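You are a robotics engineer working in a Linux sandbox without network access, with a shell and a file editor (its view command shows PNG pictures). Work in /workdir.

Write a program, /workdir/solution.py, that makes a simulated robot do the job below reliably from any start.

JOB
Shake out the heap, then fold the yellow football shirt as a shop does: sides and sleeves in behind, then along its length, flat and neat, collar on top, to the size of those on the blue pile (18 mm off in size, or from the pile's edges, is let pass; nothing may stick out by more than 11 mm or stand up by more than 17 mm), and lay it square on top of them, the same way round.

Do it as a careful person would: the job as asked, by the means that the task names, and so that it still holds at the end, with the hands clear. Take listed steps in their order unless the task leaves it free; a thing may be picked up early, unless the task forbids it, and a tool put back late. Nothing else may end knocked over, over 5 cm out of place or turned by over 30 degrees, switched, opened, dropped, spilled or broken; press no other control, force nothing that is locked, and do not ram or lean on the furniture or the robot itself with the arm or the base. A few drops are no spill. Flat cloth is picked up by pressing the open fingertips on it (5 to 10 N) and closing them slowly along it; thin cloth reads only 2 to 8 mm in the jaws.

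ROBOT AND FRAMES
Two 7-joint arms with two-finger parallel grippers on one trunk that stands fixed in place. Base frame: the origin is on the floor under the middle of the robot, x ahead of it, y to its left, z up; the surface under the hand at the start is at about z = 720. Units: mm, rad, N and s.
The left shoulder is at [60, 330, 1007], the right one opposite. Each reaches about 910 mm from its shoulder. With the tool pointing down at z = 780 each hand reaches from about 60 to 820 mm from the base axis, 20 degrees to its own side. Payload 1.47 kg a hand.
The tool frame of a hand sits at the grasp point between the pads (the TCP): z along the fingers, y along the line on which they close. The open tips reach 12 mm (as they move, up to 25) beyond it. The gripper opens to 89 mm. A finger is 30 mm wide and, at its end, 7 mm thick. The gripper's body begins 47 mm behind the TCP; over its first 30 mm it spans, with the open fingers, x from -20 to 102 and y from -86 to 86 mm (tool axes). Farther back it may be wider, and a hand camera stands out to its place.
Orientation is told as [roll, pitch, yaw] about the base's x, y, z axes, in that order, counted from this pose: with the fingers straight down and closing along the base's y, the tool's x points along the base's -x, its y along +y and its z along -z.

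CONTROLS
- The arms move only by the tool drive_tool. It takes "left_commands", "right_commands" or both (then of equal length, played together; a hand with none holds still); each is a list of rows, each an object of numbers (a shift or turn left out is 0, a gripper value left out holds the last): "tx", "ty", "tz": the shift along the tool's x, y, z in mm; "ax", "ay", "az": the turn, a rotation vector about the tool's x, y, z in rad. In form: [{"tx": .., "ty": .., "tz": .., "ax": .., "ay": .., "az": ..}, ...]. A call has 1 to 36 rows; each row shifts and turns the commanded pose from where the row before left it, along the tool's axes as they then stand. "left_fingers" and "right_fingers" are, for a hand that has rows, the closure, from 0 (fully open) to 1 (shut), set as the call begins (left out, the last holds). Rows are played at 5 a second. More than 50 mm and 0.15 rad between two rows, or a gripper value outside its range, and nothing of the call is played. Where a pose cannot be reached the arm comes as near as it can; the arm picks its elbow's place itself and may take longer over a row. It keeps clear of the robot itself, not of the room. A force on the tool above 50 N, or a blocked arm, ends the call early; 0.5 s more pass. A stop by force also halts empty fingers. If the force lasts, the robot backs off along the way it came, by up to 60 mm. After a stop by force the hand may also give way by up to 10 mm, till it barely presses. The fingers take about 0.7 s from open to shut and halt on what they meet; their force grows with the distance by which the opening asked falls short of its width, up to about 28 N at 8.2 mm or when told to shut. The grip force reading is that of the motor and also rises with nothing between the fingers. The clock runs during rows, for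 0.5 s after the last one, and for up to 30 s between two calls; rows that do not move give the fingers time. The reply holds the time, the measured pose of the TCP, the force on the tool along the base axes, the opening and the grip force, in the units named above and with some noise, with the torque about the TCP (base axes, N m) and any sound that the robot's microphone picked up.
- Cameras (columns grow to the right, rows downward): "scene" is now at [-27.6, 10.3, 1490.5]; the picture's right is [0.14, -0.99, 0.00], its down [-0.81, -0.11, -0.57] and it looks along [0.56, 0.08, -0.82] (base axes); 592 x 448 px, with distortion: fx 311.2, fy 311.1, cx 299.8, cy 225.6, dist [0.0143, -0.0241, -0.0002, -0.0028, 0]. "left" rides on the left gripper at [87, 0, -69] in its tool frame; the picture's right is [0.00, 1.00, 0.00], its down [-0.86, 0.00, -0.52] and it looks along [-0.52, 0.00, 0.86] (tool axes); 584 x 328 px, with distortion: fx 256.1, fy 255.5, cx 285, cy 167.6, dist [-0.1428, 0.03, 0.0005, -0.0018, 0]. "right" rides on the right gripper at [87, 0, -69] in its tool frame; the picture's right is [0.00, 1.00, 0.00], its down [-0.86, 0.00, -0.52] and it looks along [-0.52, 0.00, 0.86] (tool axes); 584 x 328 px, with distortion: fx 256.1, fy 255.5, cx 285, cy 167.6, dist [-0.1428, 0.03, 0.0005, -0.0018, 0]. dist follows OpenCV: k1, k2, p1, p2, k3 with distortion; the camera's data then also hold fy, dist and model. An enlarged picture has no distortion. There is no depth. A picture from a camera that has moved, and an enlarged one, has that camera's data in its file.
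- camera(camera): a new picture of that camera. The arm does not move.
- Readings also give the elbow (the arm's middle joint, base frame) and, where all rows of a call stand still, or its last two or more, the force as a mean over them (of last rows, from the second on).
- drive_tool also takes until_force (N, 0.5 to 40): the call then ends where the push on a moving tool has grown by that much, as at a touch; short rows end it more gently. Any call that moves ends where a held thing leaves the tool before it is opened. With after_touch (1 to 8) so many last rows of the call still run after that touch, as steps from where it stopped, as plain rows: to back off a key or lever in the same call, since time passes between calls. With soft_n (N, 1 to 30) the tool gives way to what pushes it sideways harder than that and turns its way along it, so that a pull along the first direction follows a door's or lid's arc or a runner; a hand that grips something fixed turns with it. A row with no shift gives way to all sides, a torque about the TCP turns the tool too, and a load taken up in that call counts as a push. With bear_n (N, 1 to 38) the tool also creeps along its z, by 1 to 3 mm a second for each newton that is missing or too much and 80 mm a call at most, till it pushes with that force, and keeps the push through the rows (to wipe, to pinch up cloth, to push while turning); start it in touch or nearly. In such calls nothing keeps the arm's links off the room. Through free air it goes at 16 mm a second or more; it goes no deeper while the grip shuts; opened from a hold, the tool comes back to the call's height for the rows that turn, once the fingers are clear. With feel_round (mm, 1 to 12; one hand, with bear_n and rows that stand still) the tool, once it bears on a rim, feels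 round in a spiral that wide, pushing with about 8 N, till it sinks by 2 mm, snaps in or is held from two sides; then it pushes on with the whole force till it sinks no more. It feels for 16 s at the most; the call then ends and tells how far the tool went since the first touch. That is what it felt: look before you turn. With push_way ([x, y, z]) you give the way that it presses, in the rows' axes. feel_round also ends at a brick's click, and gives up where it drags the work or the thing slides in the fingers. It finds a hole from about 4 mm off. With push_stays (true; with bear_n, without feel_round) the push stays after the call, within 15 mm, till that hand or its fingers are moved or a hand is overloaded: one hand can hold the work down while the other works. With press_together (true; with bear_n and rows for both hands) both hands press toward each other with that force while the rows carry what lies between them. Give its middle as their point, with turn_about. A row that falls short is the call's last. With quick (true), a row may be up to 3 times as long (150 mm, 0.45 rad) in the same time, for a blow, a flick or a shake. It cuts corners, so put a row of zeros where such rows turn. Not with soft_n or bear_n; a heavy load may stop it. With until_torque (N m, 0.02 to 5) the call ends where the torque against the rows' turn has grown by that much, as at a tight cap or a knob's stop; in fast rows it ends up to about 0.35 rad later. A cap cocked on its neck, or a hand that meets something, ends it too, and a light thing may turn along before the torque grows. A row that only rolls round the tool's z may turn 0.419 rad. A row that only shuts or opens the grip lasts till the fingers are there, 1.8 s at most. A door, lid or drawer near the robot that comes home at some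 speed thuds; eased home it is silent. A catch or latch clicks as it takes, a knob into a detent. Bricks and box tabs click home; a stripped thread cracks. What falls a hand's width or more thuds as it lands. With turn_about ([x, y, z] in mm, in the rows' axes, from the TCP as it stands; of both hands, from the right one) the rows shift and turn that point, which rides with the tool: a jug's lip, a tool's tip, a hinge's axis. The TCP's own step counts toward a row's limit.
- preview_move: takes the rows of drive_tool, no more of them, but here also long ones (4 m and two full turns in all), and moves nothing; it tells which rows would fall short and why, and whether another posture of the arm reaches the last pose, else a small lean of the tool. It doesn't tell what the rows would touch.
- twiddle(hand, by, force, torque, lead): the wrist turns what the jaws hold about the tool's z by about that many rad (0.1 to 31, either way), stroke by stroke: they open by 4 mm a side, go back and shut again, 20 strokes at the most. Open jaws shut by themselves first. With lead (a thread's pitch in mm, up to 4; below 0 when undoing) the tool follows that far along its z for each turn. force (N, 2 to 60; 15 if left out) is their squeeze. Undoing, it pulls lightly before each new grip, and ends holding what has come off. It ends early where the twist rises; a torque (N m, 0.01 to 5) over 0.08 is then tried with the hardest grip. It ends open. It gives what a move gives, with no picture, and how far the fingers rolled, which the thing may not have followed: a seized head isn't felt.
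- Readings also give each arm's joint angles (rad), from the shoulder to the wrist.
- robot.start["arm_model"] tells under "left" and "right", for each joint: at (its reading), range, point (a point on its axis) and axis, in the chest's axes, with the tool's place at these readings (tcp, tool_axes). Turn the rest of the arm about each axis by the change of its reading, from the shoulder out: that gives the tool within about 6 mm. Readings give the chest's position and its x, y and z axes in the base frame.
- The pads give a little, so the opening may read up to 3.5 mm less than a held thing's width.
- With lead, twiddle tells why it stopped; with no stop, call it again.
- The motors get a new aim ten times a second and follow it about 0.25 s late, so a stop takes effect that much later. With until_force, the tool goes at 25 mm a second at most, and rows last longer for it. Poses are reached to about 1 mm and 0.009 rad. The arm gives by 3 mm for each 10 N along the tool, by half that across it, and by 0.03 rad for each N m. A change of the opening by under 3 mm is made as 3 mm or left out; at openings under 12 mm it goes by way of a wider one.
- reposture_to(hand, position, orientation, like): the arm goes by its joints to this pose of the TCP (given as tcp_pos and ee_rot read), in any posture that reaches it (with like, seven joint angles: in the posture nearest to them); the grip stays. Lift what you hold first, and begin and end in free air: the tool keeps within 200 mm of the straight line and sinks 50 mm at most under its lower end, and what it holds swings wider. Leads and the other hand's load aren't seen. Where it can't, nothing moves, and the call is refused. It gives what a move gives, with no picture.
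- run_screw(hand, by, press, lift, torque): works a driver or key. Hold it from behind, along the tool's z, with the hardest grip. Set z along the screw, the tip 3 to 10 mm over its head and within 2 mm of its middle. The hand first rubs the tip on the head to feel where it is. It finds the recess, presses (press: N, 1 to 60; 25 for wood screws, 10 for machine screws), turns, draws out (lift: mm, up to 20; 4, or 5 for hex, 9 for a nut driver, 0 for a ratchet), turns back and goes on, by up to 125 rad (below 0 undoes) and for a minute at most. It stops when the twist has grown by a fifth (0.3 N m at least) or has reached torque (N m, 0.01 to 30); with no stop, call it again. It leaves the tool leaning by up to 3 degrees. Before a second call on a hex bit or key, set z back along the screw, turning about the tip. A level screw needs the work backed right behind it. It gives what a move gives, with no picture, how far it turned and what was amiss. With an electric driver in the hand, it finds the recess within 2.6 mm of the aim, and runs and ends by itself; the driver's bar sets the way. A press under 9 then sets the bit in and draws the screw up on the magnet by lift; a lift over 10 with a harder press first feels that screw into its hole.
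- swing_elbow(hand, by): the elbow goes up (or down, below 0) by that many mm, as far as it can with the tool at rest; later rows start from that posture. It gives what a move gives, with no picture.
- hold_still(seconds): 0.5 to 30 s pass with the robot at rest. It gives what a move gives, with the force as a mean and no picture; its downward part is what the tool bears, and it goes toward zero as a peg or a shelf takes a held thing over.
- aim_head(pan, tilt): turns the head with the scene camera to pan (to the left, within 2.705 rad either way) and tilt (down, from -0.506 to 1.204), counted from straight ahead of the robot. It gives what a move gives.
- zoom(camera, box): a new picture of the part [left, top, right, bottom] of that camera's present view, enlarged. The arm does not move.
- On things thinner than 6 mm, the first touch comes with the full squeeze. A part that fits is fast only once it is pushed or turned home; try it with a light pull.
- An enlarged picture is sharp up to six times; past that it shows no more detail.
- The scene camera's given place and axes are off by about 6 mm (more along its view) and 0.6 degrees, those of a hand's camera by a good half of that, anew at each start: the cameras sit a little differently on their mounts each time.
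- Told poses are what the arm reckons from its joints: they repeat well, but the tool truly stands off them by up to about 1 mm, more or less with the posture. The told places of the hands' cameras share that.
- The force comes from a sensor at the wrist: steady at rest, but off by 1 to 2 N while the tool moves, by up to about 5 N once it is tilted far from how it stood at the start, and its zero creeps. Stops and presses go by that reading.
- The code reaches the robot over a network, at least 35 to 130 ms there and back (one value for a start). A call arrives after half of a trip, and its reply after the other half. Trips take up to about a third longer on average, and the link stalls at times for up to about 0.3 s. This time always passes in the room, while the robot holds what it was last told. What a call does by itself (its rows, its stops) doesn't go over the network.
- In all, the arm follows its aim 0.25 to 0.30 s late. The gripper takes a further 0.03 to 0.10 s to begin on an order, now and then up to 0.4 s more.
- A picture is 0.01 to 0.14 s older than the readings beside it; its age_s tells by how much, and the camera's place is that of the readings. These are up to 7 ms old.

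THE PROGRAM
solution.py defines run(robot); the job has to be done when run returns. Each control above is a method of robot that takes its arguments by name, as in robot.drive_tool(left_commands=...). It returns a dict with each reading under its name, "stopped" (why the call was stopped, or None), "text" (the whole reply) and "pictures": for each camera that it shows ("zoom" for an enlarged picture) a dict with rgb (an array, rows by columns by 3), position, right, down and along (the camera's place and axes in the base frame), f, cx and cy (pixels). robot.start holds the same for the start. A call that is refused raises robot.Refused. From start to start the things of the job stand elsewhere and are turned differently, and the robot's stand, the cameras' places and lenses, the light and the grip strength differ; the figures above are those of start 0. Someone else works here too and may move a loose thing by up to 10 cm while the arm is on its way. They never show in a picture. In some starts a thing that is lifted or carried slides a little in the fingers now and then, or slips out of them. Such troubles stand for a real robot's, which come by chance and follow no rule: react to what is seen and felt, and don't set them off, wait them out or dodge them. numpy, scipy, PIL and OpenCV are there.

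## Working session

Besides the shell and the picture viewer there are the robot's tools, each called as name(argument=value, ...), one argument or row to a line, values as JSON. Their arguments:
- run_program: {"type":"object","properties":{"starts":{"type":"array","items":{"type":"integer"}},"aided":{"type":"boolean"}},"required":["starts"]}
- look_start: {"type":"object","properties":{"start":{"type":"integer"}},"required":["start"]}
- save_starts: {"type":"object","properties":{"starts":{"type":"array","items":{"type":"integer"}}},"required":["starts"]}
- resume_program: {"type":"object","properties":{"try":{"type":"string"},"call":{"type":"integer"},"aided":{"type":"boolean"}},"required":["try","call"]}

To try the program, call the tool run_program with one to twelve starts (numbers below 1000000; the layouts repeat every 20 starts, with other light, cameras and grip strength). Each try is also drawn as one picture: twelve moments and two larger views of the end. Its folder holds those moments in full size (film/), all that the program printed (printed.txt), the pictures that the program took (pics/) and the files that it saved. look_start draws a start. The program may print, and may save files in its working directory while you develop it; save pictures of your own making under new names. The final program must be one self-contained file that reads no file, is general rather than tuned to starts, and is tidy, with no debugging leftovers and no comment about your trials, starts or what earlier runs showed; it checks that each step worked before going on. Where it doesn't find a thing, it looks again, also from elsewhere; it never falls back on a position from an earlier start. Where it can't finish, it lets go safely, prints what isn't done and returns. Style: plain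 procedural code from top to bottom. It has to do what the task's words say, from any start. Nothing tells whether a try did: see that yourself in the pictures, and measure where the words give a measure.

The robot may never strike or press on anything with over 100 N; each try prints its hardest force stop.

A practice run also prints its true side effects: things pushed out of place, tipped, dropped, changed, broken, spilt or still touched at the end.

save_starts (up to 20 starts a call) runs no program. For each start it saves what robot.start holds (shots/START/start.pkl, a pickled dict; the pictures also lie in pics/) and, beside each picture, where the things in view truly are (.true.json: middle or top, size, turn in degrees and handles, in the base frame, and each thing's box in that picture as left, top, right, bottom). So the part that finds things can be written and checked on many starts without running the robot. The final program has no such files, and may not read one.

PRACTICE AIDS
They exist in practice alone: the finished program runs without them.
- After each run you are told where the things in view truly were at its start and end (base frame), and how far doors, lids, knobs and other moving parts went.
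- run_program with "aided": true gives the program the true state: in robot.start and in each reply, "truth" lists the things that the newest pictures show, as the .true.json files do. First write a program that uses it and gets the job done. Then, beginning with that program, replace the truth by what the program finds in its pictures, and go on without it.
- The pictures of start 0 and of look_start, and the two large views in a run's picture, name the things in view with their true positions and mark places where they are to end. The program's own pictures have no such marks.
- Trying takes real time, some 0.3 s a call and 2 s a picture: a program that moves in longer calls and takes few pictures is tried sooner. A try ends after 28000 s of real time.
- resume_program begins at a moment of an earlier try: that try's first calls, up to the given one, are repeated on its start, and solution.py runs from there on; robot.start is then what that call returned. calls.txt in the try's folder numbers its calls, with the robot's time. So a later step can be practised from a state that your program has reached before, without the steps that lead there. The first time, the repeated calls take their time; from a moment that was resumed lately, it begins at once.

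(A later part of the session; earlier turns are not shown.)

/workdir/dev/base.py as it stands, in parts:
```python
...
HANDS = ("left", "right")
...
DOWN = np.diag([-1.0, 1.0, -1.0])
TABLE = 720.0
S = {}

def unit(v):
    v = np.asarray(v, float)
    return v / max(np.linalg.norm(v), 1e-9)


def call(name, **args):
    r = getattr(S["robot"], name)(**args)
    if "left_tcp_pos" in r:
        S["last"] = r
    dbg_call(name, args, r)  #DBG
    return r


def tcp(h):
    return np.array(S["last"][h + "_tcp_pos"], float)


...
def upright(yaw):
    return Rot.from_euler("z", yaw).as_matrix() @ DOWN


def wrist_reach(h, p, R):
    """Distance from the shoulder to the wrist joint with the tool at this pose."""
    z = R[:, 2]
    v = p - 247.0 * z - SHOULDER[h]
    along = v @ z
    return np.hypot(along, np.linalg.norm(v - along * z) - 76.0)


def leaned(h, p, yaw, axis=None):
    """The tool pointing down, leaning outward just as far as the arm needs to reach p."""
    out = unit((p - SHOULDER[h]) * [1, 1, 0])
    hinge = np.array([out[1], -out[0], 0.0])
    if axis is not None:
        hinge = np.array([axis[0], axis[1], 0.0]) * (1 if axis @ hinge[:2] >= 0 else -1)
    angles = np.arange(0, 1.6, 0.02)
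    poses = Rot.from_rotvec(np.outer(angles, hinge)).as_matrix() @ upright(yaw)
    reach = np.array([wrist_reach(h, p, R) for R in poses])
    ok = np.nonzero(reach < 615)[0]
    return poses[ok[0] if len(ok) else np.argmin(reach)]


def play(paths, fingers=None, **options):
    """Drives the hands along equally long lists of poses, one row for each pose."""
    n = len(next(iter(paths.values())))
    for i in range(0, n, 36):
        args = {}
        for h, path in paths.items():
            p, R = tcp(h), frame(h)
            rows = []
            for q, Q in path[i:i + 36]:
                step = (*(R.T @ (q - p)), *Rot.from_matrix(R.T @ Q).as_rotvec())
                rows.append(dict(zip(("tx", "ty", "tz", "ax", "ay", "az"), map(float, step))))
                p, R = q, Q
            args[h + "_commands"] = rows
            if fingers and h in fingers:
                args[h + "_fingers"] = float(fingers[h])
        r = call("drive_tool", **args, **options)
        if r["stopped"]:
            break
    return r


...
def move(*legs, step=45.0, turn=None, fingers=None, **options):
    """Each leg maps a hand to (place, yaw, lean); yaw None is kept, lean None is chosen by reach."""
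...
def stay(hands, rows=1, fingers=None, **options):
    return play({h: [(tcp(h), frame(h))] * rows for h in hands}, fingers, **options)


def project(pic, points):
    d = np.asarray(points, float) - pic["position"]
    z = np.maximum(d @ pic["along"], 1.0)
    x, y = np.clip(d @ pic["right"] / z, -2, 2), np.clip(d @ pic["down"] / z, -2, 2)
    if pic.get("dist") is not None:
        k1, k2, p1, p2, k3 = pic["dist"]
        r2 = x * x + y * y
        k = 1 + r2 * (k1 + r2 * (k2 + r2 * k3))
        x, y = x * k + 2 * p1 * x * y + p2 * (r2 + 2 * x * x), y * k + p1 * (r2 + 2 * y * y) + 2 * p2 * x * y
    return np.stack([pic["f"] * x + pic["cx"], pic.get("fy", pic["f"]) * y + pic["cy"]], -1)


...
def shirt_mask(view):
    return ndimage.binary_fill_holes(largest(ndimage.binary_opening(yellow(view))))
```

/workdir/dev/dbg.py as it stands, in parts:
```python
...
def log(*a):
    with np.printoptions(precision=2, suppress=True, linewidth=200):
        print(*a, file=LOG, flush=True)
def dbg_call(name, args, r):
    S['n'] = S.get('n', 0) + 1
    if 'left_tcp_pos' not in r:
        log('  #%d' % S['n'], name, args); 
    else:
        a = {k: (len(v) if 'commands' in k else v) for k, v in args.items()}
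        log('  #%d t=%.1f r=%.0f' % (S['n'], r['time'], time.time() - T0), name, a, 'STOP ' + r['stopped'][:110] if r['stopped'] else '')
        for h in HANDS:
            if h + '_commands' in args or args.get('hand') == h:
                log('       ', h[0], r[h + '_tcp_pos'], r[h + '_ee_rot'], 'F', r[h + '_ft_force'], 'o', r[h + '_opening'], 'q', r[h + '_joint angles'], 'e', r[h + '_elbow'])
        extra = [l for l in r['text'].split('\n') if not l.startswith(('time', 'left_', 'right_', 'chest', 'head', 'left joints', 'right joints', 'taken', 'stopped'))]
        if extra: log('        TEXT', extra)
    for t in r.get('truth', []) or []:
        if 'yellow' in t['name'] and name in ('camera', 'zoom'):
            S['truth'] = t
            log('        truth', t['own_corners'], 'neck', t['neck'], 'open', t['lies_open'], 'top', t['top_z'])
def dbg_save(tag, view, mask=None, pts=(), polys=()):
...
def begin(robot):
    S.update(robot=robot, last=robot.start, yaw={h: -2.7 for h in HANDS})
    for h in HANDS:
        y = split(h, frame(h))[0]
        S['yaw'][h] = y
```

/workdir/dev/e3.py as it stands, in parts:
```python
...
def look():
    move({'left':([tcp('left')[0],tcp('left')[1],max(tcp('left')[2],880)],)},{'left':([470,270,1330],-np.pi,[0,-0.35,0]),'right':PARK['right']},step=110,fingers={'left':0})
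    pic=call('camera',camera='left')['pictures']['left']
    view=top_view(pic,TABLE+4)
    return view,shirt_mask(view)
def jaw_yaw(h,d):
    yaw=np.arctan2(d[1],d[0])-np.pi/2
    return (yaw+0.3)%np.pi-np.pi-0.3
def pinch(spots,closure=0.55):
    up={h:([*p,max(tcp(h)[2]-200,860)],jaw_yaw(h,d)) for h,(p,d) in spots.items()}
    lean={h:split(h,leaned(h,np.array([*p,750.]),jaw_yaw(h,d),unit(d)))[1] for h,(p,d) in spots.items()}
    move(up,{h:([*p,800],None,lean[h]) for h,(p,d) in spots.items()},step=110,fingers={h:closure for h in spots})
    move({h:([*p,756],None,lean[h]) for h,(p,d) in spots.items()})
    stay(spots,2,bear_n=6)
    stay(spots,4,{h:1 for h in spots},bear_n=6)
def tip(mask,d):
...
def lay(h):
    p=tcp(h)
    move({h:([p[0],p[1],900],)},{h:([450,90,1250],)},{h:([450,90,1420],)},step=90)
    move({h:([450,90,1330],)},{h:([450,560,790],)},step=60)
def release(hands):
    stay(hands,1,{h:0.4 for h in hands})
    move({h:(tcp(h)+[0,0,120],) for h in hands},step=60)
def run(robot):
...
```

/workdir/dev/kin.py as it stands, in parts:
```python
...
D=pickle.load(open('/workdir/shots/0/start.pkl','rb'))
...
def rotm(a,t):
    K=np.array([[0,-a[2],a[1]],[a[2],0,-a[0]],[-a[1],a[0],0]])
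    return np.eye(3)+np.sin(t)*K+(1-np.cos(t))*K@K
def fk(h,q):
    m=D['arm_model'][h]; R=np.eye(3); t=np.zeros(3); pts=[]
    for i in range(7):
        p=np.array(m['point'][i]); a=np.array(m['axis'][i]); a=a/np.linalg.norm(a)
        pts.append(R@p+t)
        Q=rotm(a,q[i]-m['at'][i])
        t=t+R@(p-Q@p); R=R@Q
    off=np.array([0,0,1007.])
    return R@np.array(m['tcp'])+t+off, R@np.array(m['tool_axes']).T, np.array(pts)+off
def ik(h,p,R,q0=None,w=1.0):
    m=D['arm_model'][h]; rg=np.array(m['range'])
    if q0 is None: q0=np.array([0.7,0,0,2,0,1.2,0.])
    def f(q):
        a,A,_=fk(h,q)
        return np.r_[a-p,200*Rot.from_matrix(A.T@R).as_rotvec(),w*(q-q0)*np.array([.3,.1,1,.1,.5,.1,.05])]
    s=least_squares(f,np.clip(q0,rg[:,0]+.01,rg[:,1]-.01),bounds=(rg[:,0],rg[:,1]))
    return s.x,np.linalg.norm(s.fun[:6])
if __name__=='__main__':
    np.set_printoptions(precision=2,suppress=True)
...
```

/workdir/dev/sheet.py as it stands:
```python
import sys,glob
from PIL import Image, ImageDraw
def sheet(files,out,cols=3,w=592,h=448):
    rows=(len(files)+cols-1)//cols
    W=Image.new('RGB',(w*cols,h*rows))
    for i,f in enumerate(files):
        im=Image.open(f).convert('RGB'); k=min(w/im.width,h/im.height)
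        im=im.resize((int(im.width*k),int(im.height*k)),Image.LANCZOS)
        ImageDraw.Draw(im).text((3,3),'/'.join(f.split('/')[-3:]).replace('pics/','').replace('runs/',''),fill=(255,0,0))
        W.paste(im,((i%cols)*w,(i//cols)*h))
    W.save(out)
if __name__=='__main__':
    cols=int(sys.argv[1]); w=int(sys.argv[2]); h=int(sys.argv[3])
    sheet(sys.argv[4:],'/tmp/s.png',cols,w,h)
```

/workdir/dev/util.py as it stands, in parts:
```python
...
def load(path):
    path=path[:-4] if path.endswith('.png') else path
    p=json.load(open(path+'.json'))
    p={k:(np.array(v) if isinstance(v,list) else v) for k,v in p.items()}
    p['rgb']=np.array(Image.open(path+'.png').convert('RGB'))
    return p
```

```bash
cd /workdir/dev; cat > mock.py <<'E'
"""Kinematic stand-in for the robot: checks row limits and joint limits, renders a flat picture of the table."""
import sys, os, copy, pickle, importlib.util
import numpy as np, cv2
from PIL import Image
from scipy.spatial.transform import Rotation as Rot
import kin
class Refused(Exception): pass
def jac(h,q):
    m=kin.D['arm_model'][h]; R=np.eye(3); t=np.zeros(3); P=[];A=[]
    for i in range(7):
        p=np.array(m['point'][i]); a=np.array(m['axis'][i]); a=a/np.linalg.norm(a)
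        P.append(R@p+t); A.append(R@a)
        Q=kin.rotm(a,q[i]-m['at'][i]); t=t+R@(p-Q@p); R=R@Q
    e=R@np.array(m['tcp'])+t
    J=np.array([np.r_[np.cross(a,e-p),200*a] for p,a in zip(P,A)]).T
    E=Rot.from_matrix(R@np.array(m['tool_axes']).T).as_matrix()
    return e+[0,0,1007],E,J,np.array(P)+[0,0,1007]
class Robot:
    Refused=Refused
    def __init__(s,start,tex):
        s.start=pickle.load(open(f'/workdir/shots/{start}/start.pkl','rb'))
        s.q={h:np.array(s.start[h+'_joint angles']) for h in ('left','right')}
        s.cmd={h:jac(h,s.q[h])[:2] for h in s.q}; s.open={h:88.8 for h in s.q}; s.t=0; s.tex=tex; s.k=0; s.n=0
        s.head=s.start['head pan, tilt']
    def read(s,text=''):
        r={'time':s.t,'stopped':None,'text':text,'pictures':{},'head pan, tilt':s.head}
        for h in s.q:
            p,R,_,P=jac(h,s.q[h])
            r[h+'_tcp_pos']=np.round(p,1).tolist(); r[h+'_ee_rot']=np.round(Rot.from_matrix(R@kin.DOWN).as_euler('xyz'),3).tolist()
            r[h+'_ft_force']=[0,0,0.];r[h+'_mean force']=[0,0,0.]; r[h+'_opening']=s.open[h]; r[h+'_gripper_force']=0.
            r[h+'_joint angles']=np.round(s.q[h],2).tolist(); r[h+'_elbow']=np.round(P[3]).tolist()
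        return r
    def solve(s,h,p,R):
        q=s.q[h].copy(); rg=np.array(kin.D['arm_model'][h]['range'])
        for it in range(25):
            e,E,J,P=jac(h,q); err=np.r_[p-e,200*Rot.from_matrix(R@E.T).as_rotvec()]
            if np.linalg.norm(err)<0.2: break
            q=np.clip(q+J.T@np.linalg.solve(J@J.T+20*np.eye(6),err),rg[:,0],rg[:,1])
        dq=np.abs(q-s.q[h]).max(); s.q[h]=q
        msg=''
        if np.linalg.norm(err)>3: msg+=f' {h} SHORT {np.linalg.norm(err):.0f} at {np.round(p)} q {np.round(q,2)}'
        if h=='right' and P[2:,1].min()<-480: msg+=f' right arm near WALL {np.round(P[2:,1].min())}'
        if dq>0.6: msg+=f' {h} FAST joint {dq:.2f} at {np.round(p)}'
        return msg
    def drive_tool(s,quick=False,**a):
        s.n+=1; n=0; out=''
        for h in s.q:
            rows=a.get(h+'_commands')
            if not rows: continue
            n=len(rows); assert n<=36
            if h+'_fingers' in a:
                assert 0<=a[h+'_fingers']<=1
                s.open[h]=max(4.0,88.8*(1-a[h+'_fingers']))
            p,R=s.cmd[h]; first=''
            for r in rows:
                t=np.array([r.get(k,0) for k in('tx','ty','tz')]); w=np.array([r.get(k,0) for k in('ax','ay','az')])
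                k=3 if quick else 1
                if np.linalg.norm(t)>50*k or np.linalg.norm(w)>0.15*k: raise Refused(f'row too long {t} {w}')
                p=p+R@t; R=R@Rot.from_rotvec(w).as_matrix()
                m=s.solve(h,p,R); first=first or m
            out+=first
            s.cmd[h]=jac(h,s.q[h])[:2] if first else (p,R)
        s.t+=0.2*n+0.6
        if out: print('call',s.n,out)
        r=s.read()
        if 'bear_n' in a:
            for h in s.q: r[h+'_ft_force']=[0,0,a['bear_n']]
        return r
    def reposture_to(s,hand,position,orientation,like=None):
        s.n+=1; R=Rot.from_euler('xyz',orientation).as_matrix()@kin.DOWN
        q,e=kin.ik(hand,np.array(position,float),R,np.array(like if like is not None else s.q[hand]))
        if e>2: raise Refused('unreachable')
        s.q[hand]=q; s.cmd[hand]=jac(hand,q)[:2]; s.t+=2
        return s.read()
    def hold_still(s,seconds): s.n+=1; s.t+=seconds; return s.read()
    def swing_elbow(s,hand,by): s.n+=1; return s.read()
    def aim_head(s,pan,tilt): s.n+=1; s.t+=1; return s.read()
    def picture(s,camera):
        pic=dict(s.start['pictures'][camera]); H,W=pic['rgb'].shape[:2]
        if camera!='scene':
            p,R=jac(camera,s.q[camera])[:2]
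            pic.update(position=p+R@[87,0,-69],right=R@[0,1,0],down=R@[-.856,0,-.517],along=R@[-.517,0,.856])
        pic['dist']=np.zeros(5)
        return pic,H,W
    def render(s,pic,H,W):
        v,u=np.mgrid[:H,:W]
        d=pic['along']+((u-pic['cx'])/pic['f'])[...,None]*pic['right']+((v-pic['cy'])/pic.get('fy',pic['f']))[...,None]*pic['down']
        P=pic['position']+d*((724-pic['position'][2])/np.minimum(d[...,2],-1e-3))[...,None]
        tex=s.tex[min(max(s.k-1,0),len(s.tex)-1)]; c=2.0*400/tex.shape[0]
        pic['rgb']=cv2.remap(tex,((720-P[...,1])/c).astype(np.float32),((900-P[...,0])/c).astype(np.float32),cv2.INTER_LINEAR,borderValue=(150,150,150))
        return pic
    def camera(s,camera):
        s.n+=1; s.k+=1
        return {'stopped':None,'text':'taken','pictures':{camera:s.render(*s.picture(camera))}}
    def zoom(s,camera,box):
        s.n+=1; pic,H,W=s.picture(camera); l,t,r,b=box
        assert 0<=l<r<=W and 0<=t<b<=H,box
        k=min(W/(r-l),H/(b-t))
        pic.update(f=pic['f']*k,cx=(pic['cx']-(l+r)/2)*k+W/2,cy=(pic['cy']-(t+b)/2)*k+H/2); pic.pop('fy'); pic.pop('dist')
        return {'stopped':None,'text':'taken','pictures':{'zoom':s.render(pic,H,W)}}
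if __name__=='__main__':
    tex=[np.array(Image.open(f).convert('RGB')) for f in sys.argv[2:]]
    os.system('rm -rf /tmp/mock; mkdir -p /tmp/mock'); os.chdir('/tmp/mock')
    spec=importlib.util.spec_from_file_location('sol','/workdir/solution.py'); m=importlib.util.module_from_spec(spec); spec.loader.exec_module(m)
    r=Robot(int(sys.argv[1]),tex); m.run(r); print('done',r.n,'calls',round(r.t),'s')
E
python3 - <<'E'
import re
s=open('base.py').read()
old=s[s.index('    angles = np.arange(0, 1.6, 0.02)'):s.index('def play(')]
new='''    angles = np.arange(0, 1.6, 0.02) * (1 if wrist_reach(h, p, upright(yaw)) > 400 else -0.5)
    poses = Rot.from_rotvec(np.outer(angles, hinge)).as_matrix() @ upright(yaw)
    excess = np.array([max(abs(wrist_reach(h, p, R) - 400) - 215, 0) for R in poses])
    return poses[np.argmin(excess)]


'''
s=s.replace(old,new)
s=s.replace('TABLE = 720.0\n','SIDE = {"left": 1.0, "right": -1.0}\nTABLE = 720.0\n')
open('base.py','w').write(s)
s=open('dbg.py').read()
s=s.replace("yaw={h: -2.7 for h in HANDS}","yaw={h: 2.7*SIDE[h] for h in HANDS}")
s=s.replace("if extra: log('        TEXT', extra)","if extra: log('        TEXT', extra)\n        if 'out of reach' in r['text'] or 'blocked' in (r['stopped'] or ''): print('call', S['n'], extra, r['stopped']); S['bad'] = S.get('bad', 0) + 1\n        if S.get('bad', 0) > 3: raise RuntimeError('too many')")
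open('dbg.py','w').write(s)
s=open('e3.py').read()
s=s.replace("-np.pi,[0,-0.35,0]","np.pi,[0,-0.35,0]").replace("return (yaw+0.3)%np.pi-np.pi-0.3","return SIDE[h]*((SIDE[h]*yaw-0.5)%np.pi+0.5)")
s=s.replace("stay(spots,2,bear_n=6)\n    stay(spots,4,{h:1 for h in spots},bear_n=6)","stay(spots,4,bear_n=6)\n    stay(spots,2,{h:1 for h in spots},bear_n=6)")
s=s.replace("{h:([*p,756]","{h:([*p,754]")
s=s.replace("step=60)\n    move({h:([450,90,1330],)}","step=60)\n    move({h:([450,90,1330],)}")
open('e3.py','w').write(s)
E
cat base.py dbg.py e3.py > ../solution.py; python3 mock.py 0 ../runs/005_start5/v01* ../runs/005_start5/v04*
```

```text
done 46 calls 62 s
```

run_program(
  starts=[0,1,2,3,4,5,6,11],
  aided=true,
)

```text
start 0: the program ran to its end; ended at 78 s after 38 calls; force stops 0; side effects: none; picture: runs/006_start0/film.png
truly, at the start (base frame, mm): yellow football shirt middle [451.0, 50.0, 755.0], its own corners (two of the hem, then the upper outer ends) [[532.0, 45.0, 722.0], [456.0, 27.0, 721.0], [434.0, 148.0, 721.0], [512.0, -23.0, 723.0]], the middle of its top edge [360.0, 103.0, 721.0], 17% lying open; folded blue shirt middle [477.0, -218.0, 751.0], turned -115.0 degrees; folded blue shirt middle [471.0, -220.0, 730.0], turned -118.0 degrees
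truly, at the end (base frame, mm): yellow football shirt middle [625.0, 252.0, 726.0], its own corners (two of the hem, then the upper outer ends) [[707.0, -47.0, 730.0], [603.0, 192.0, 722.0], [741.0, 526.0, 734.0], [431.0, 139.0, 724.0]], the middle of its top edge [511.0, 409.0, 722.0], 67% lying open; folded blue shirt middle [477.0, -218.0, 751.0], turned -115.0 degrees; folded blue shirt middle [471.0, -220.0, 730.0], turned -118.0 degrees

start 1: the program ran to its end; ended at 74 s after 38 calls; force stops 0; side effects: none; picture: runs/006_start1/film.png
truly, at the start (base frame, mm): yellow football shirt middle [451.0, 50.0, 755.0], its own corners (two of the hem, then the upper outer ends) [[532.0, 45.0, 722.0], [456.0, 27.0, 721.0], [434.0, 148.0, 721.0], [512.0, -23.0, 723.0]], the middle of its top edge [360.0, 103.0, 721.0], 17% lying open; folded blue shirt middle [509.0, -215.0, 751.0], turned -93.0 degrees; folded blue shirt middle [506.0, -226.0, 730.0], turned -95.0 degrees
truly, at the end (base frame, mm): yellow football shirt middle [639.0, 249.0, 727.0], its own corners (two of the hem, then the upper outer ends) [[711.0, -49.0, 724.0], [609.0, 198.0, 721.0], [763.0, 494.0, 729.0], [444.0, 141.0, 721.0]], the middle of its top edge [522.0, 403.0, 722.0], 67% lying open; folded blue shirt middle [509.0, -215.0, 751.0], turned -93.0 degrees; folded blue shirt middle [506.0, -226.0, 730.0], turned -95.0 degrees

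start 2: the program ran to its end; ended at 70 s after 39 calls; force stops 0; side effects: none; picture: runs/006_start2/film.png
truly, at the start (base frame, mm): yellow football shirt middle [451.0, 50.0, 755.0], its own corners (two of the hem, then the upper outer ends) [[532.0, 45.0, 722.0], [456.0, 27.0, 721.0], [434.0, 148.0, 721.0], [512.0, -23.0, 723.0]], the middle of its top edge [360.0, 103.0, 721.0], 17% lying open; folded blue shirt middle [458.0, -218.0, 751.0], turned -99.0 degrees; folded blue shirt middle [455.0, -232.0, 730.0], turned -101.0 degrees
truly, at the end (base frame, mm): yellow football shirt middle [637.0, 269.0, 728.0], its own corners (two of the hem, then the upper outer ends) [[706.0, -16.0, 722.0], [547.0, 202.0, 752.0], [702.0, 520.0, 748.0], [525.0, 153.0, 727.0]], the middle of its top edge [543.0, 415.0, 724.0], 53% lying open; folded blue shirt middle [458.0, -218.0, 751.0], turned -99.0 degrees; folded blue shirt middle [455.0, -232.0, 730.0], turned -101.0 degrees

start 3: the program ran to its end; ended at 77 s after 36 calls; force stops 0; side effects: none; picture: runs/006_start3/film.png
truly, at the start (base frame, mm): yellow football shirt middle [469.0, 70.0, 755.0], its own corners (two of the hem, then the upper outer ends) [[388.0, 74.0, 722.0], [464.0, 93.0, 721.0], [486.0, -28.0, 721.0], [408.0, 143.0, 723.0]], the middle of its top edge [560.0, 17.0, 721.0], 17% lying open; folded blue shirt middle [458.0, -282.0, 751.0], turned -118.0 degrees; folded blue shirt middle [453.0, -283.0, 730.0], turned -121.0 degrees
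truly, at the end (base frame, mm): yellow football shirt middle [658.0, 227.0, 728.0], its own corners (two of the hem, then the upper outer ends) [[722.0, 523.0, 733.0], [482.0, 327.0, 727.0], [622.0, -6.0, 728.0], [524.0, 291.0, 721.0]], the middle of its top edge [662.0, 49.0, 722.0], 52% lying open; folded blue shirt middle [458.0, -282.0, 751.0], turned -118.0 degrees; folded blue shirt middle [453.0, -283.0, 730.0], turned -121.0 degrees

start 4: the program ran to its end; ended at 77 s after 37 calls; force stops 0; side effects: none; picture: runs/006_start4/film.png
truly, at the start (base frame, mm): yellow football shirt middle [469.0, 70.0, 755.0], its own corners (two of the hem, then the upper outer ends) [[388.0, 74.0, 722.0], [464.0, 93.0, 721.0], [486.0, -28.0, 721.0], [408.0, 143.0, 723.0]], the middle of its top edge [560.0, 17.0, 721.0], 17% lying open; folded blue shirt middle [462.0, -209.0, 751.0], turned -65.0 degrees; folded blue shirt middle [464.0, -216.0, 730.0], turned -68.0 degrees
truly, at the end (base frame, mm): yellow football shirt middle [679.0, 210.0, 732.0], its own corners (two of the hem, then the upper outer ends) [[707.0, 403.0, 721.0], [632.0, 415.0, 722.0], [766.0, 59.0, 721.0], [738.0, 36.0, 753.0]], the middle of its top edge [600.0, 61.0, 721.0], 38% lying open; folded blue shirt middle [462.0, -209.0, 751.0], turned -65.0 degrees; folded blue shirt middle [464.0, -216.0, 730.0], turned -68.0 degrees

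start 5: the program ran to its end; ended at 68 s after 37 calls; force stops 0; side effects: none; picture: runs/006_start5/film.png
truly, at the start (base frame, mm): yellow football shirt middle [469.0, 70.0, 755.0], its own corners (two of the hem, then the upper outer ends) [[388.0, 74.0, 722.0], [464.0, 93.0, 721.0], [486.0, -28.0, 721.0], [408.0, 143.0, 723.0]], the middle of its top edge [560.0, 17.0, 721.0], 17% lying open; folded blue shirt middle [530.0, -375.0, 751.0], turned -88.0 degrees; folded blue shirt middle [528.0, -382.0, 730.0], turned -91.0 degrees
truly, at the end (base frame, mm): yellow football shirt middle [662.0, 228.0, 731.0], its own corners (two of the hem, then the upper outer ends) [[717.0, 399.0, 739.0], [695.0, 408.0, 722.0], [724.0, 37.0, 729.0], [477.0, 129.0, 730.0]], the middle of its top edge [690.0, 40.0, 727.0], 45% lying open; folded blue shirt middle [530.0, -375.0, 751.0], turned -88.0 degrees; folded blue shirt middle [528.0, -382.0, 730.0], turned -91.0 degrees

start 6: the program ran to its end; ended at 68 s after 37 calls; force stops 0; side effects: none; picture: runs/006_start6/film.png
truly, at the start (base frame, mm): yellow football shirt middle [469.0, 70.0, 755.0], its own corners (two of the hem, then the upper outer ends) [[388.0, 74.0, 722.0], [464.0, 93.0, 721.0], [486.0, -28.0, 721.0], [408.0, 143.0, 723.0]], the middle of its top edge [560.0, 17.0, 721.0], 17% lying open; folded blue shirt middle [490.0, -333.0, 751.0], turned -107.0 degrees; folded blue shirt middle [486.0, -342.0, 730.0], turned -109.0 degrees
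truly, at the end (base frame, mm): yellow football shirt middle [685.0, 213.0, 733.0], its own corners (two of the hem, then the upper outer ends) [[774.0, 391.0, 722.0], [666.0, 436.0, 722.0], [695.0, 63.0, 721.0], [756.0, 35.0, 732.0]], the middle of its top edge [596.0, 50.0, 722.0], 37% lying open; folded blue shirt middle [490.0, -333.0, 751.0], turned -107.0 degrees; folded blue shirt middle [486.0, -342.0, 730.0], turned -109.0 degrees

start 11: the program ran to its end; ended at 67 s after 38 calls; force stops 0; side effects: none; picture: runs/006_start11/film.png
truly, at the start (base frame, mm): yellow football shirt middle [451.0, 50.0, 755.0], its own corners (two of the hem, then the upper outer ends) [[532.0, 45.0, 722.0], [456.0, 27.0, 721.0], [434.0, 148.0, 721.0], [512.0, -23.0, 723.0]], the middle of its top edge [360.0, 103.0, 721.0], 17% lying open; folded blue shirt middle [471.0, -205.0, 751.0], turned -74.0 degrees; folded blue shirt middle [474.0, -206.0, 730.0], turned -77.0 degrees
truly, at the end (base frame, mm): yellow football shirt middle [643.0, 271.0, 728.0], its own corners (two of the hem, then the upper outer ends) [[693.0, -1.0, 728.0], [634.0, 202.0, 722.0], [730.0, 528.0, 747.0], [480.0, 140.0, 727.0]], the middle of its top edge [515.0, 417.0, 722.0], 61% lying open; folded blue shirt middle [471.0, -205.0, 751.0], turned -74.0 degrees; folded blue shirt middle [474.0, -206.0, 730.0], turned -77.0 degrees
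```

```bash
cd /workdir/runs; tail -n 4 006_start0/log.txt | cut -c1-200; python3 ../dev/sheet.py 4 440 267 006_start*/m0[2-4]*.png 006_start*/pics/0[1-9]?_scene.png; python3 -c "
import sys; sys.path.insert(0,'../dev')
from sheet import *
fs=[]
for d in sorted(glob.glob('006_start*')): fs+=sorted(glob.glob(d+'/m0[2-4]*.png'))+sorted(glob.glob(d+'/pics/*scene.png'))[-1:]
sheet(fs,'/tmp/s.png',4,400,242)"
```

```text
        r [380.1, -231.3, 1079.5] [0.003, 0.005, -1.567] F [-0.4, -0.2, -0.4] o 52.8 q [0.138, -0.494, 0.119, 2.18, 0.061, 1.447, -1.339] e [-32.8, -336.9, 1289.9]
  #38 camera {'camera': 'left'}
        truth [[707.0, -47.0, 730.0], [603.0, 192.0, 722.0], [741.0, 526.0, 734.0], [431.0, 139.0, 724.0]] neck [511.0, 409.0, 722.0] open 0.67 top 744.0
saved 4 fling
```

View /tmp/s.png

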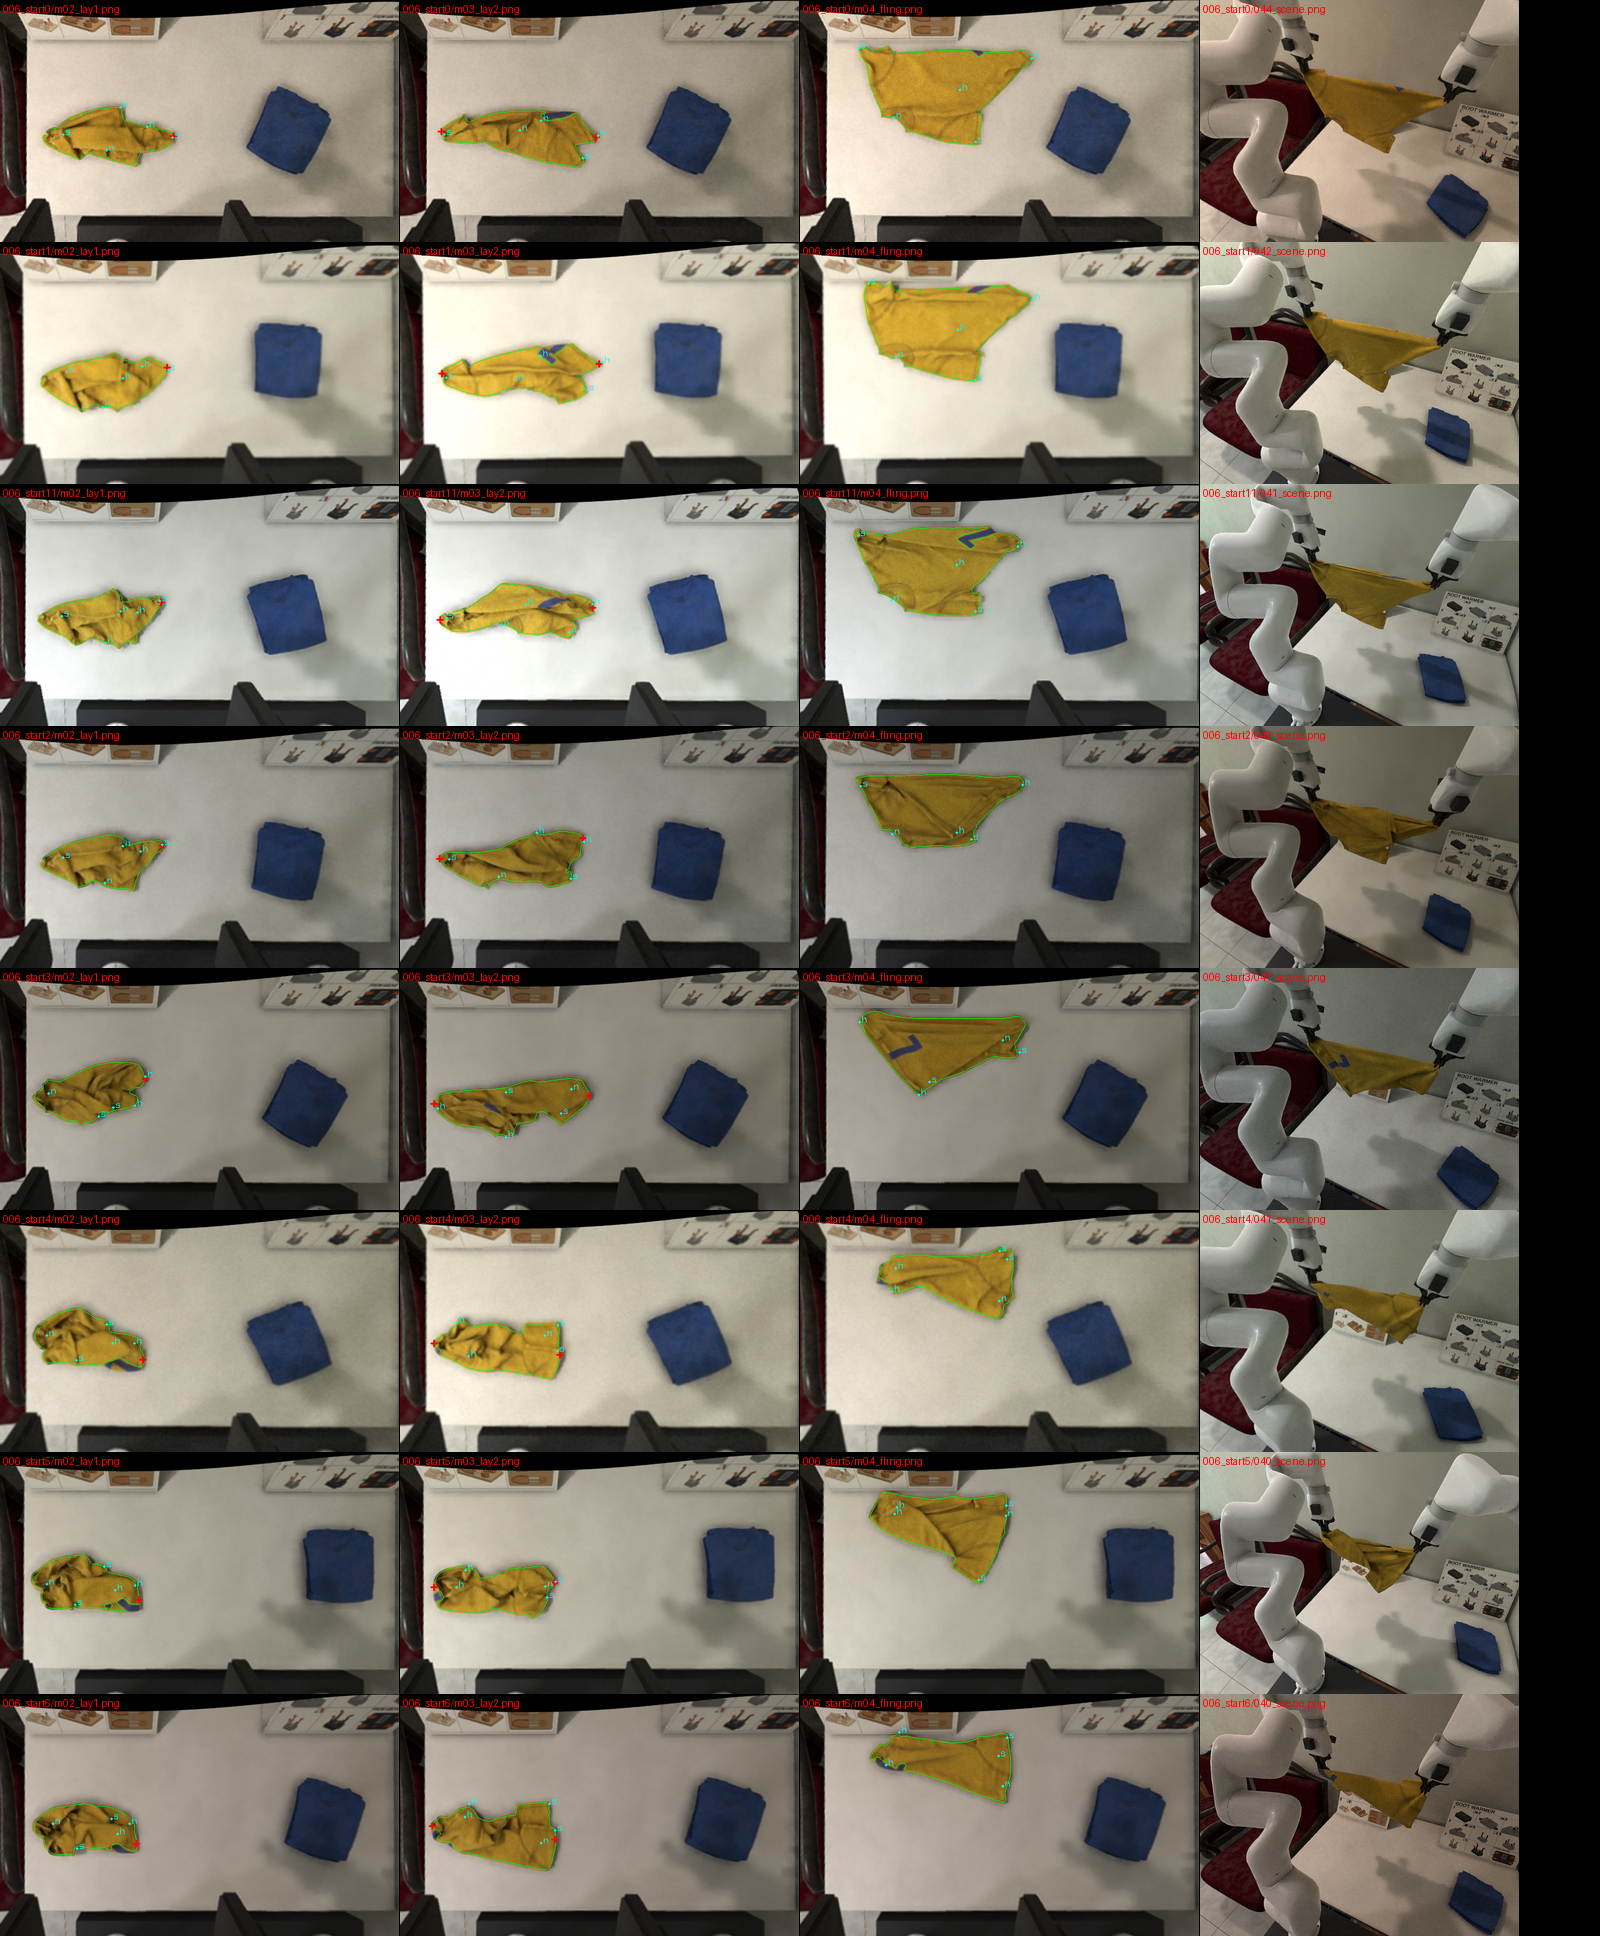

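```bash
cd /workdir/runs; grep -h "^w " 006_start0/log.txt 006_start3/log.txt | tr '\n' ' '; sed -n 7,16p 006_start0/log.txt | cut -c1-170; tail -n 9 006_start0/log.txt | grep '#' | cut -c1-100; python3 -c "
from PIL import Image
W=Image.new('RGB',(1500,1000))
for i,s in enumerate((0,3,11,5)):
    im=Image.open(f'006_start{s}/v04_fling.png').crop((40,40,415,290)).resize((750,500),Image.BICUBIC); W.paste(im,((i%2)*750,(i//2)*500))
W.save('/tmp/s.png')"
```

```text
w 499.3605010845178 0.3 w 519.3605010845179 1.9000000000000001 w 539.3605010845179 2.5999999999999996 w 559.3605010845179 5.300000000000001 w 500.0966673493995 3.3 w 520.0966673493995 5.2   #3 t=7.3 r=12 drive_tool {'left_commands': 13, 'left_fingers': 0.55, 'quick': True} 
        l [537.1, -11.2, 797.9] [0.007, -0.004, 0.986] F [-0.2, -0.1, -0.6] o 40.0 q [0.424, 0.609, 0.232, 1.716, -0.182, 0.845, -1.419] e [246.1, 233.3, 1217.9]
  #4 t=8.3 r=25 drive_tool {'left_commands': 1} 
        l [539.6, -12.7, 754.3] [0.0, 0.004, 0.988] F [0.0, -0.1, 1.1] o 40.0 q [0.428, 0.695, 0.22, 1.717, -0.201, 0.752, -1.407] e [262.1, 225.0, 1199.0]
  #5 t=9.8 r=42 drive_tool {'left_commands': 4, 'bear_n': 6} 
        l [539.8, -13.3, 751.5] [0.0, 0.002, 0.988] F [-0.4, -0.1, 4.7] o 40.0 q [0.429, 0.702, 0.218, 1.714, -0.204, 0.747, -1.405] e [263.0, 224.2, 1198.0]
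  #6 t=12.5 r=88 drive_tool {'left_commands': 2, 'left_fingers': 1.0, 'bear_n': 6} 
        l [540.4, -12.8, 750.4] [-0.002, 0.0, 0.986] F [-1.0, 0.3, 5.9] o 4.1 q [0.431, 0.703, 0.218, 1.716, -0.208, 0.744, -1.403] e [263.0, 224.0, 1196.9]
  #7 t=15.9 r=146 drive_tool {'left_commands': 10, 'quick': True} 
        l [450.0, 91.2, 1414.4] [-0.66, -0.021, 0.989] F [0.9, -0.4, -0.8] o 4.1 q [0.239, -0.157, 0.239, 1.119, 0.079, 1.515, -1.649] e [61.0, 317.1, 1304.1]
  #36 t=75.5 r=589 drive_tool {'left_commands': 2, 'right_commands': 2, 'quick': True} 
  #37 t=77.9 r=591 drive_tool {'left_commands': 8, 'left_fingers': 0.0, 'right_commands': 8, 'quick'
  #38 camera {'camera': 'left'}
```

View /tmp/s.png

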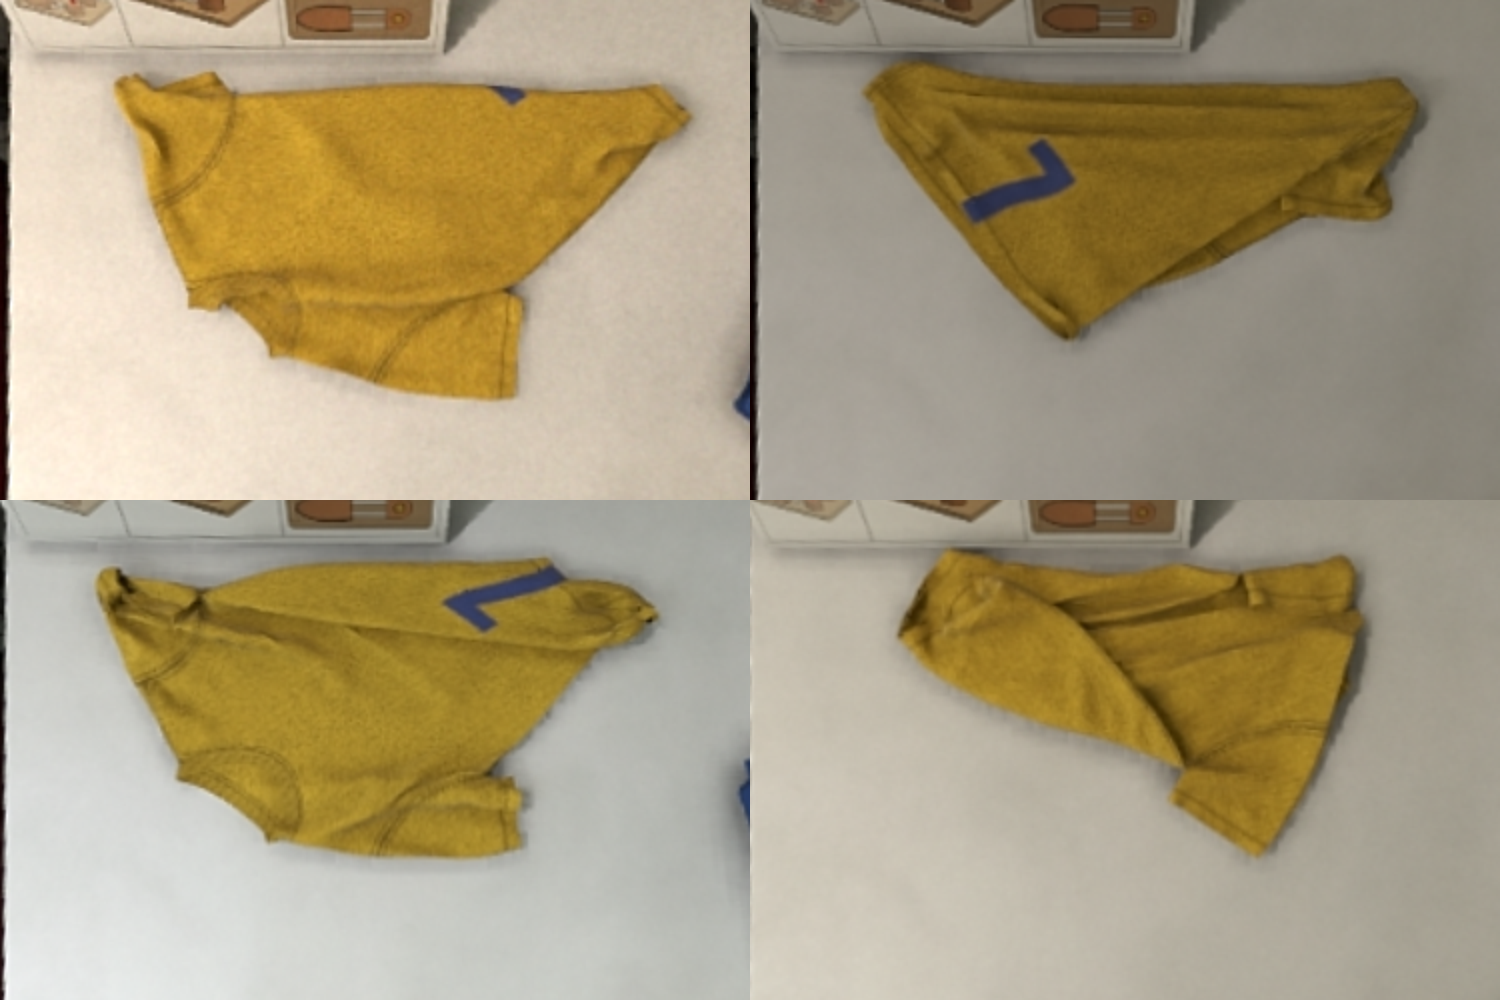

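```bash
cd /workdir/dev; python3 - <<'E'
s=open('dbg.py').read()
s=s.replace("    for h in HANDS:\n        y = split","    if 'left_tcp_pos' not in robot.start: call('hold_still', seconds=0.5)\n    for h in HANDS:\n        y = split")
open('dbg.py','w').write(s)
s=open('e3.py').read()
open('prim.py','w').write(s[:s.index('def run')])
E
cat > e4.py <<'E'
def pair(c,z,w,a,yaws=None,lean=None):
    d=np.array([-np.sin(a),np.cos(a),0])*w/2
    c=np.array([*c,z])
    return {h:(c+SIDE[h]*d,None if yaws is None else yaws[h]+a,None if lean is None else lean.get(h)) for h in HANDS}
def run(robot):
    begin(robot)
    B=np.array([725.,512]); D=np.array([442.,155])
    line=unit(B-D); n=np.array([line[1],-line[0]])
    pinch({'right':(D,np.array([1.,0])),'left':(B,np.array([0.26,-0.97]))},0.6)
    a0=np.arctan2(-line[0],line[1])
    yaws={h:S['yaw'][h]-a0 for h in HANDS}
    log('yaws',S['yaw'],a0)
    yaws={'left':np.pi*1.5,'right':-np.pi/2} if False else yaws
    w=np.linalg.norm(B-D)
    move({h:(tcp(h)+[0,0,150],) for h in HANDS},pair([500,200],1220,w,0),step=60)
    for k in range(6):
        move(pair([500,200],1220,w,0))
        f=S['last']['right_ft_force'][1]-S['last']['left_ft_force'][1]
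        log('w',w,f)
        if f>4: break
        w+=15
    call('aim_head',pan=0.36,tilt=0.75)
    call('camera',camera='scene')
    w-=15
    y={h:S['yaw'][h] for h in HANDS}
    y['left']+=np.pi if y['left']<1 else 0
    y={'left':None,'right':None}
    def P(c,z,a,l=None):
        g=pair(c,z,w,a,None,l)
        return {h:(g[h][0],S0[h]+a,g[h][2]) for h in HANDS}
    S0=dict(S['yaw']); log(S0)
    if S0['left']<1.5: S0['left']+=0.8
    move(P([500,100],1220,-0.8),P([505,-60],1180,-np.pi/2),step=60)
    move(P([505,-40],1100,-np.pi/2),P([505,250],810,-np.pi/2,{'right':[0.4,0,0]}),P([505,330],765,-np.pi/2,{'right':[0.4,0,0]}))
    release(HANDS)
    move({'right':([300,100,950],)})
    view,mask=look(); dbg_save('flat',view,mask)
    call('zoom',camera='left',box=[130,20,440,260])
E
cat base.py dbg.py prim.py e4.py > ../solution.py; python3 mock.py 0 ../runs/006_start0/v04*; grep -v truth /tmp/mock/log.txt | cut -c1-170 | grep -v "^  #" | sed -n '1,3p;9,10p;24,34p'
```

```text
done 21 calls 27 s
        l [724.9, 512.1, 799.7] [0.002, -0.0, -2.879] F [0, 0, 0.0] o 35.52 q [0.04, 1.06, -0.59, 1.03, 0.55, 1.19, -0.24] e [338.0, 348.0, 1112.0]
        r [441.0, 155.2, 799.2] [-0.0, -0.001, -1.57] F [0, 0, 0.0] o 35.52 q [0.99, 0.69, -0.1, 1.56, 0.08, 0.9, -0.72] e [189.0, -144.0, 1200.0]
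        TEXT ['']
        TEXT ['']
        l [725.0, 512.1, 754.0] [-0.0, -0.0, -2.879] F [0, 0, 6] o 4.0 q [0.04, 1.13, -0.57, 1.04, 0.57, 1.12, -0.24] e [344.0, 348.0, 1093.0]
w 470.56338746655223 0
        l [500.0, 442.8, 1220.0] [-0.0, -0.0, -2.879] F [0, 0, 0.0] o 4.0 q [0.52, 0.09, -0.85, 1.22, 0.07, 1.86, -0.04] e [133.0, 333.0, 1295.0]
        r [500.1, -42.8, 1219.9] [0.117, 0.076, -1.566] F [0, 0, 0.0] o 4.0 q [0.78, 0.2, -0.25, 1.09, 0.06, 1.71, -1.03] e [146.0, -264.0, 1284.0]
        TEXT ['']
w 485.56338746655223 0
        l [500.0, 450.3, 1220.0] [-0.0, -0.0, -2.879] F [0, 0, 0.0] o 4.0 q [0.51, 0.11, -0.86, 1.21, 0.08, 1.86, -0.07] e [136.0, 333.0, 1295.0]
        r [499.9, -50.3, 1220.1] [0.102, 0.064, -1.567] F [0, 0, 0.0] o 4.0 q [0.77, 0.21, -0.26, 1.08, 0.06, 1.74, -1.04] e [148.0, -263.0, 1283.0]
        TEXT ['']
w 500.56338746655223 0
        l [500.0, 457.8, 1220.0] [-0.0, -0.0, -2.879] F [0, 0, 0.0] o 4.0 q [0.49, 0.12, -0.87, 1.2, 0.09, 1.86, -0.09] e [139.0, 333.0, 1294.0]
        r [500.0, -57.8, 1220.0] [0.085, 0.053, -1.568] F [0, 0, 0.0] o 4.0 q [0.76, 0.22, -0.26, 1.06, 0.06, 1.77, -1.05] e [151.0, -263.0, 1282.0]
```

resume_program(
  try="006_start0",
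  call=37,
  aided=true,
)

```text
start 0: the program ran to its end; ended at 114 s after 19 calls; force stops 0; side effects: none; picture: runs/007_start0/film.png
truly, at the start (base frame, mm): yellow football shirt middle [451.0, 50.0, 755.0], its own corners (two of the hem, then the upper outer ends) [[532.0, 45.0, 722.0], [456.0, 27.0, 721.0], [434.0, 148.0, 721.0], [512.0, -23.0, 723.0]], the middle of its top edge [360.0, 103.0, 721.0], 17% lying open; folded blue shirt middle [477.0, -218.0, 751.0], turned -115.0 degrees; folded blue shirt middle [471.0, -220.0, 730.0], turned -118.0 degrees
truly, at the end (base frame, mm): yellow football shirt middle [503.0, 237.0, 726.0], its own corners (two of the hem, then the upper outer ends) [[315.0, -2.0, 725.0], [646.0, -7.0, 732.0], [778.0, 338.0, 741.0], [262.0, 364.0, 726.0]], the middle of its top edge [515.0, 380.0, 722.0], 83% lying open; folded blue shirt middle [477.0, -218.0, 751.0], turned -115.0 degrees; folded blue shirt middle [471.0, -220.0, 730.0], turned -118.0 degrees
call 15 ['right hand out of reach, approached as far as the arm can: row 2 (row 2: the arm would meet the other arm; short by 59.0 mm and 0.157 rad)'] None
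```

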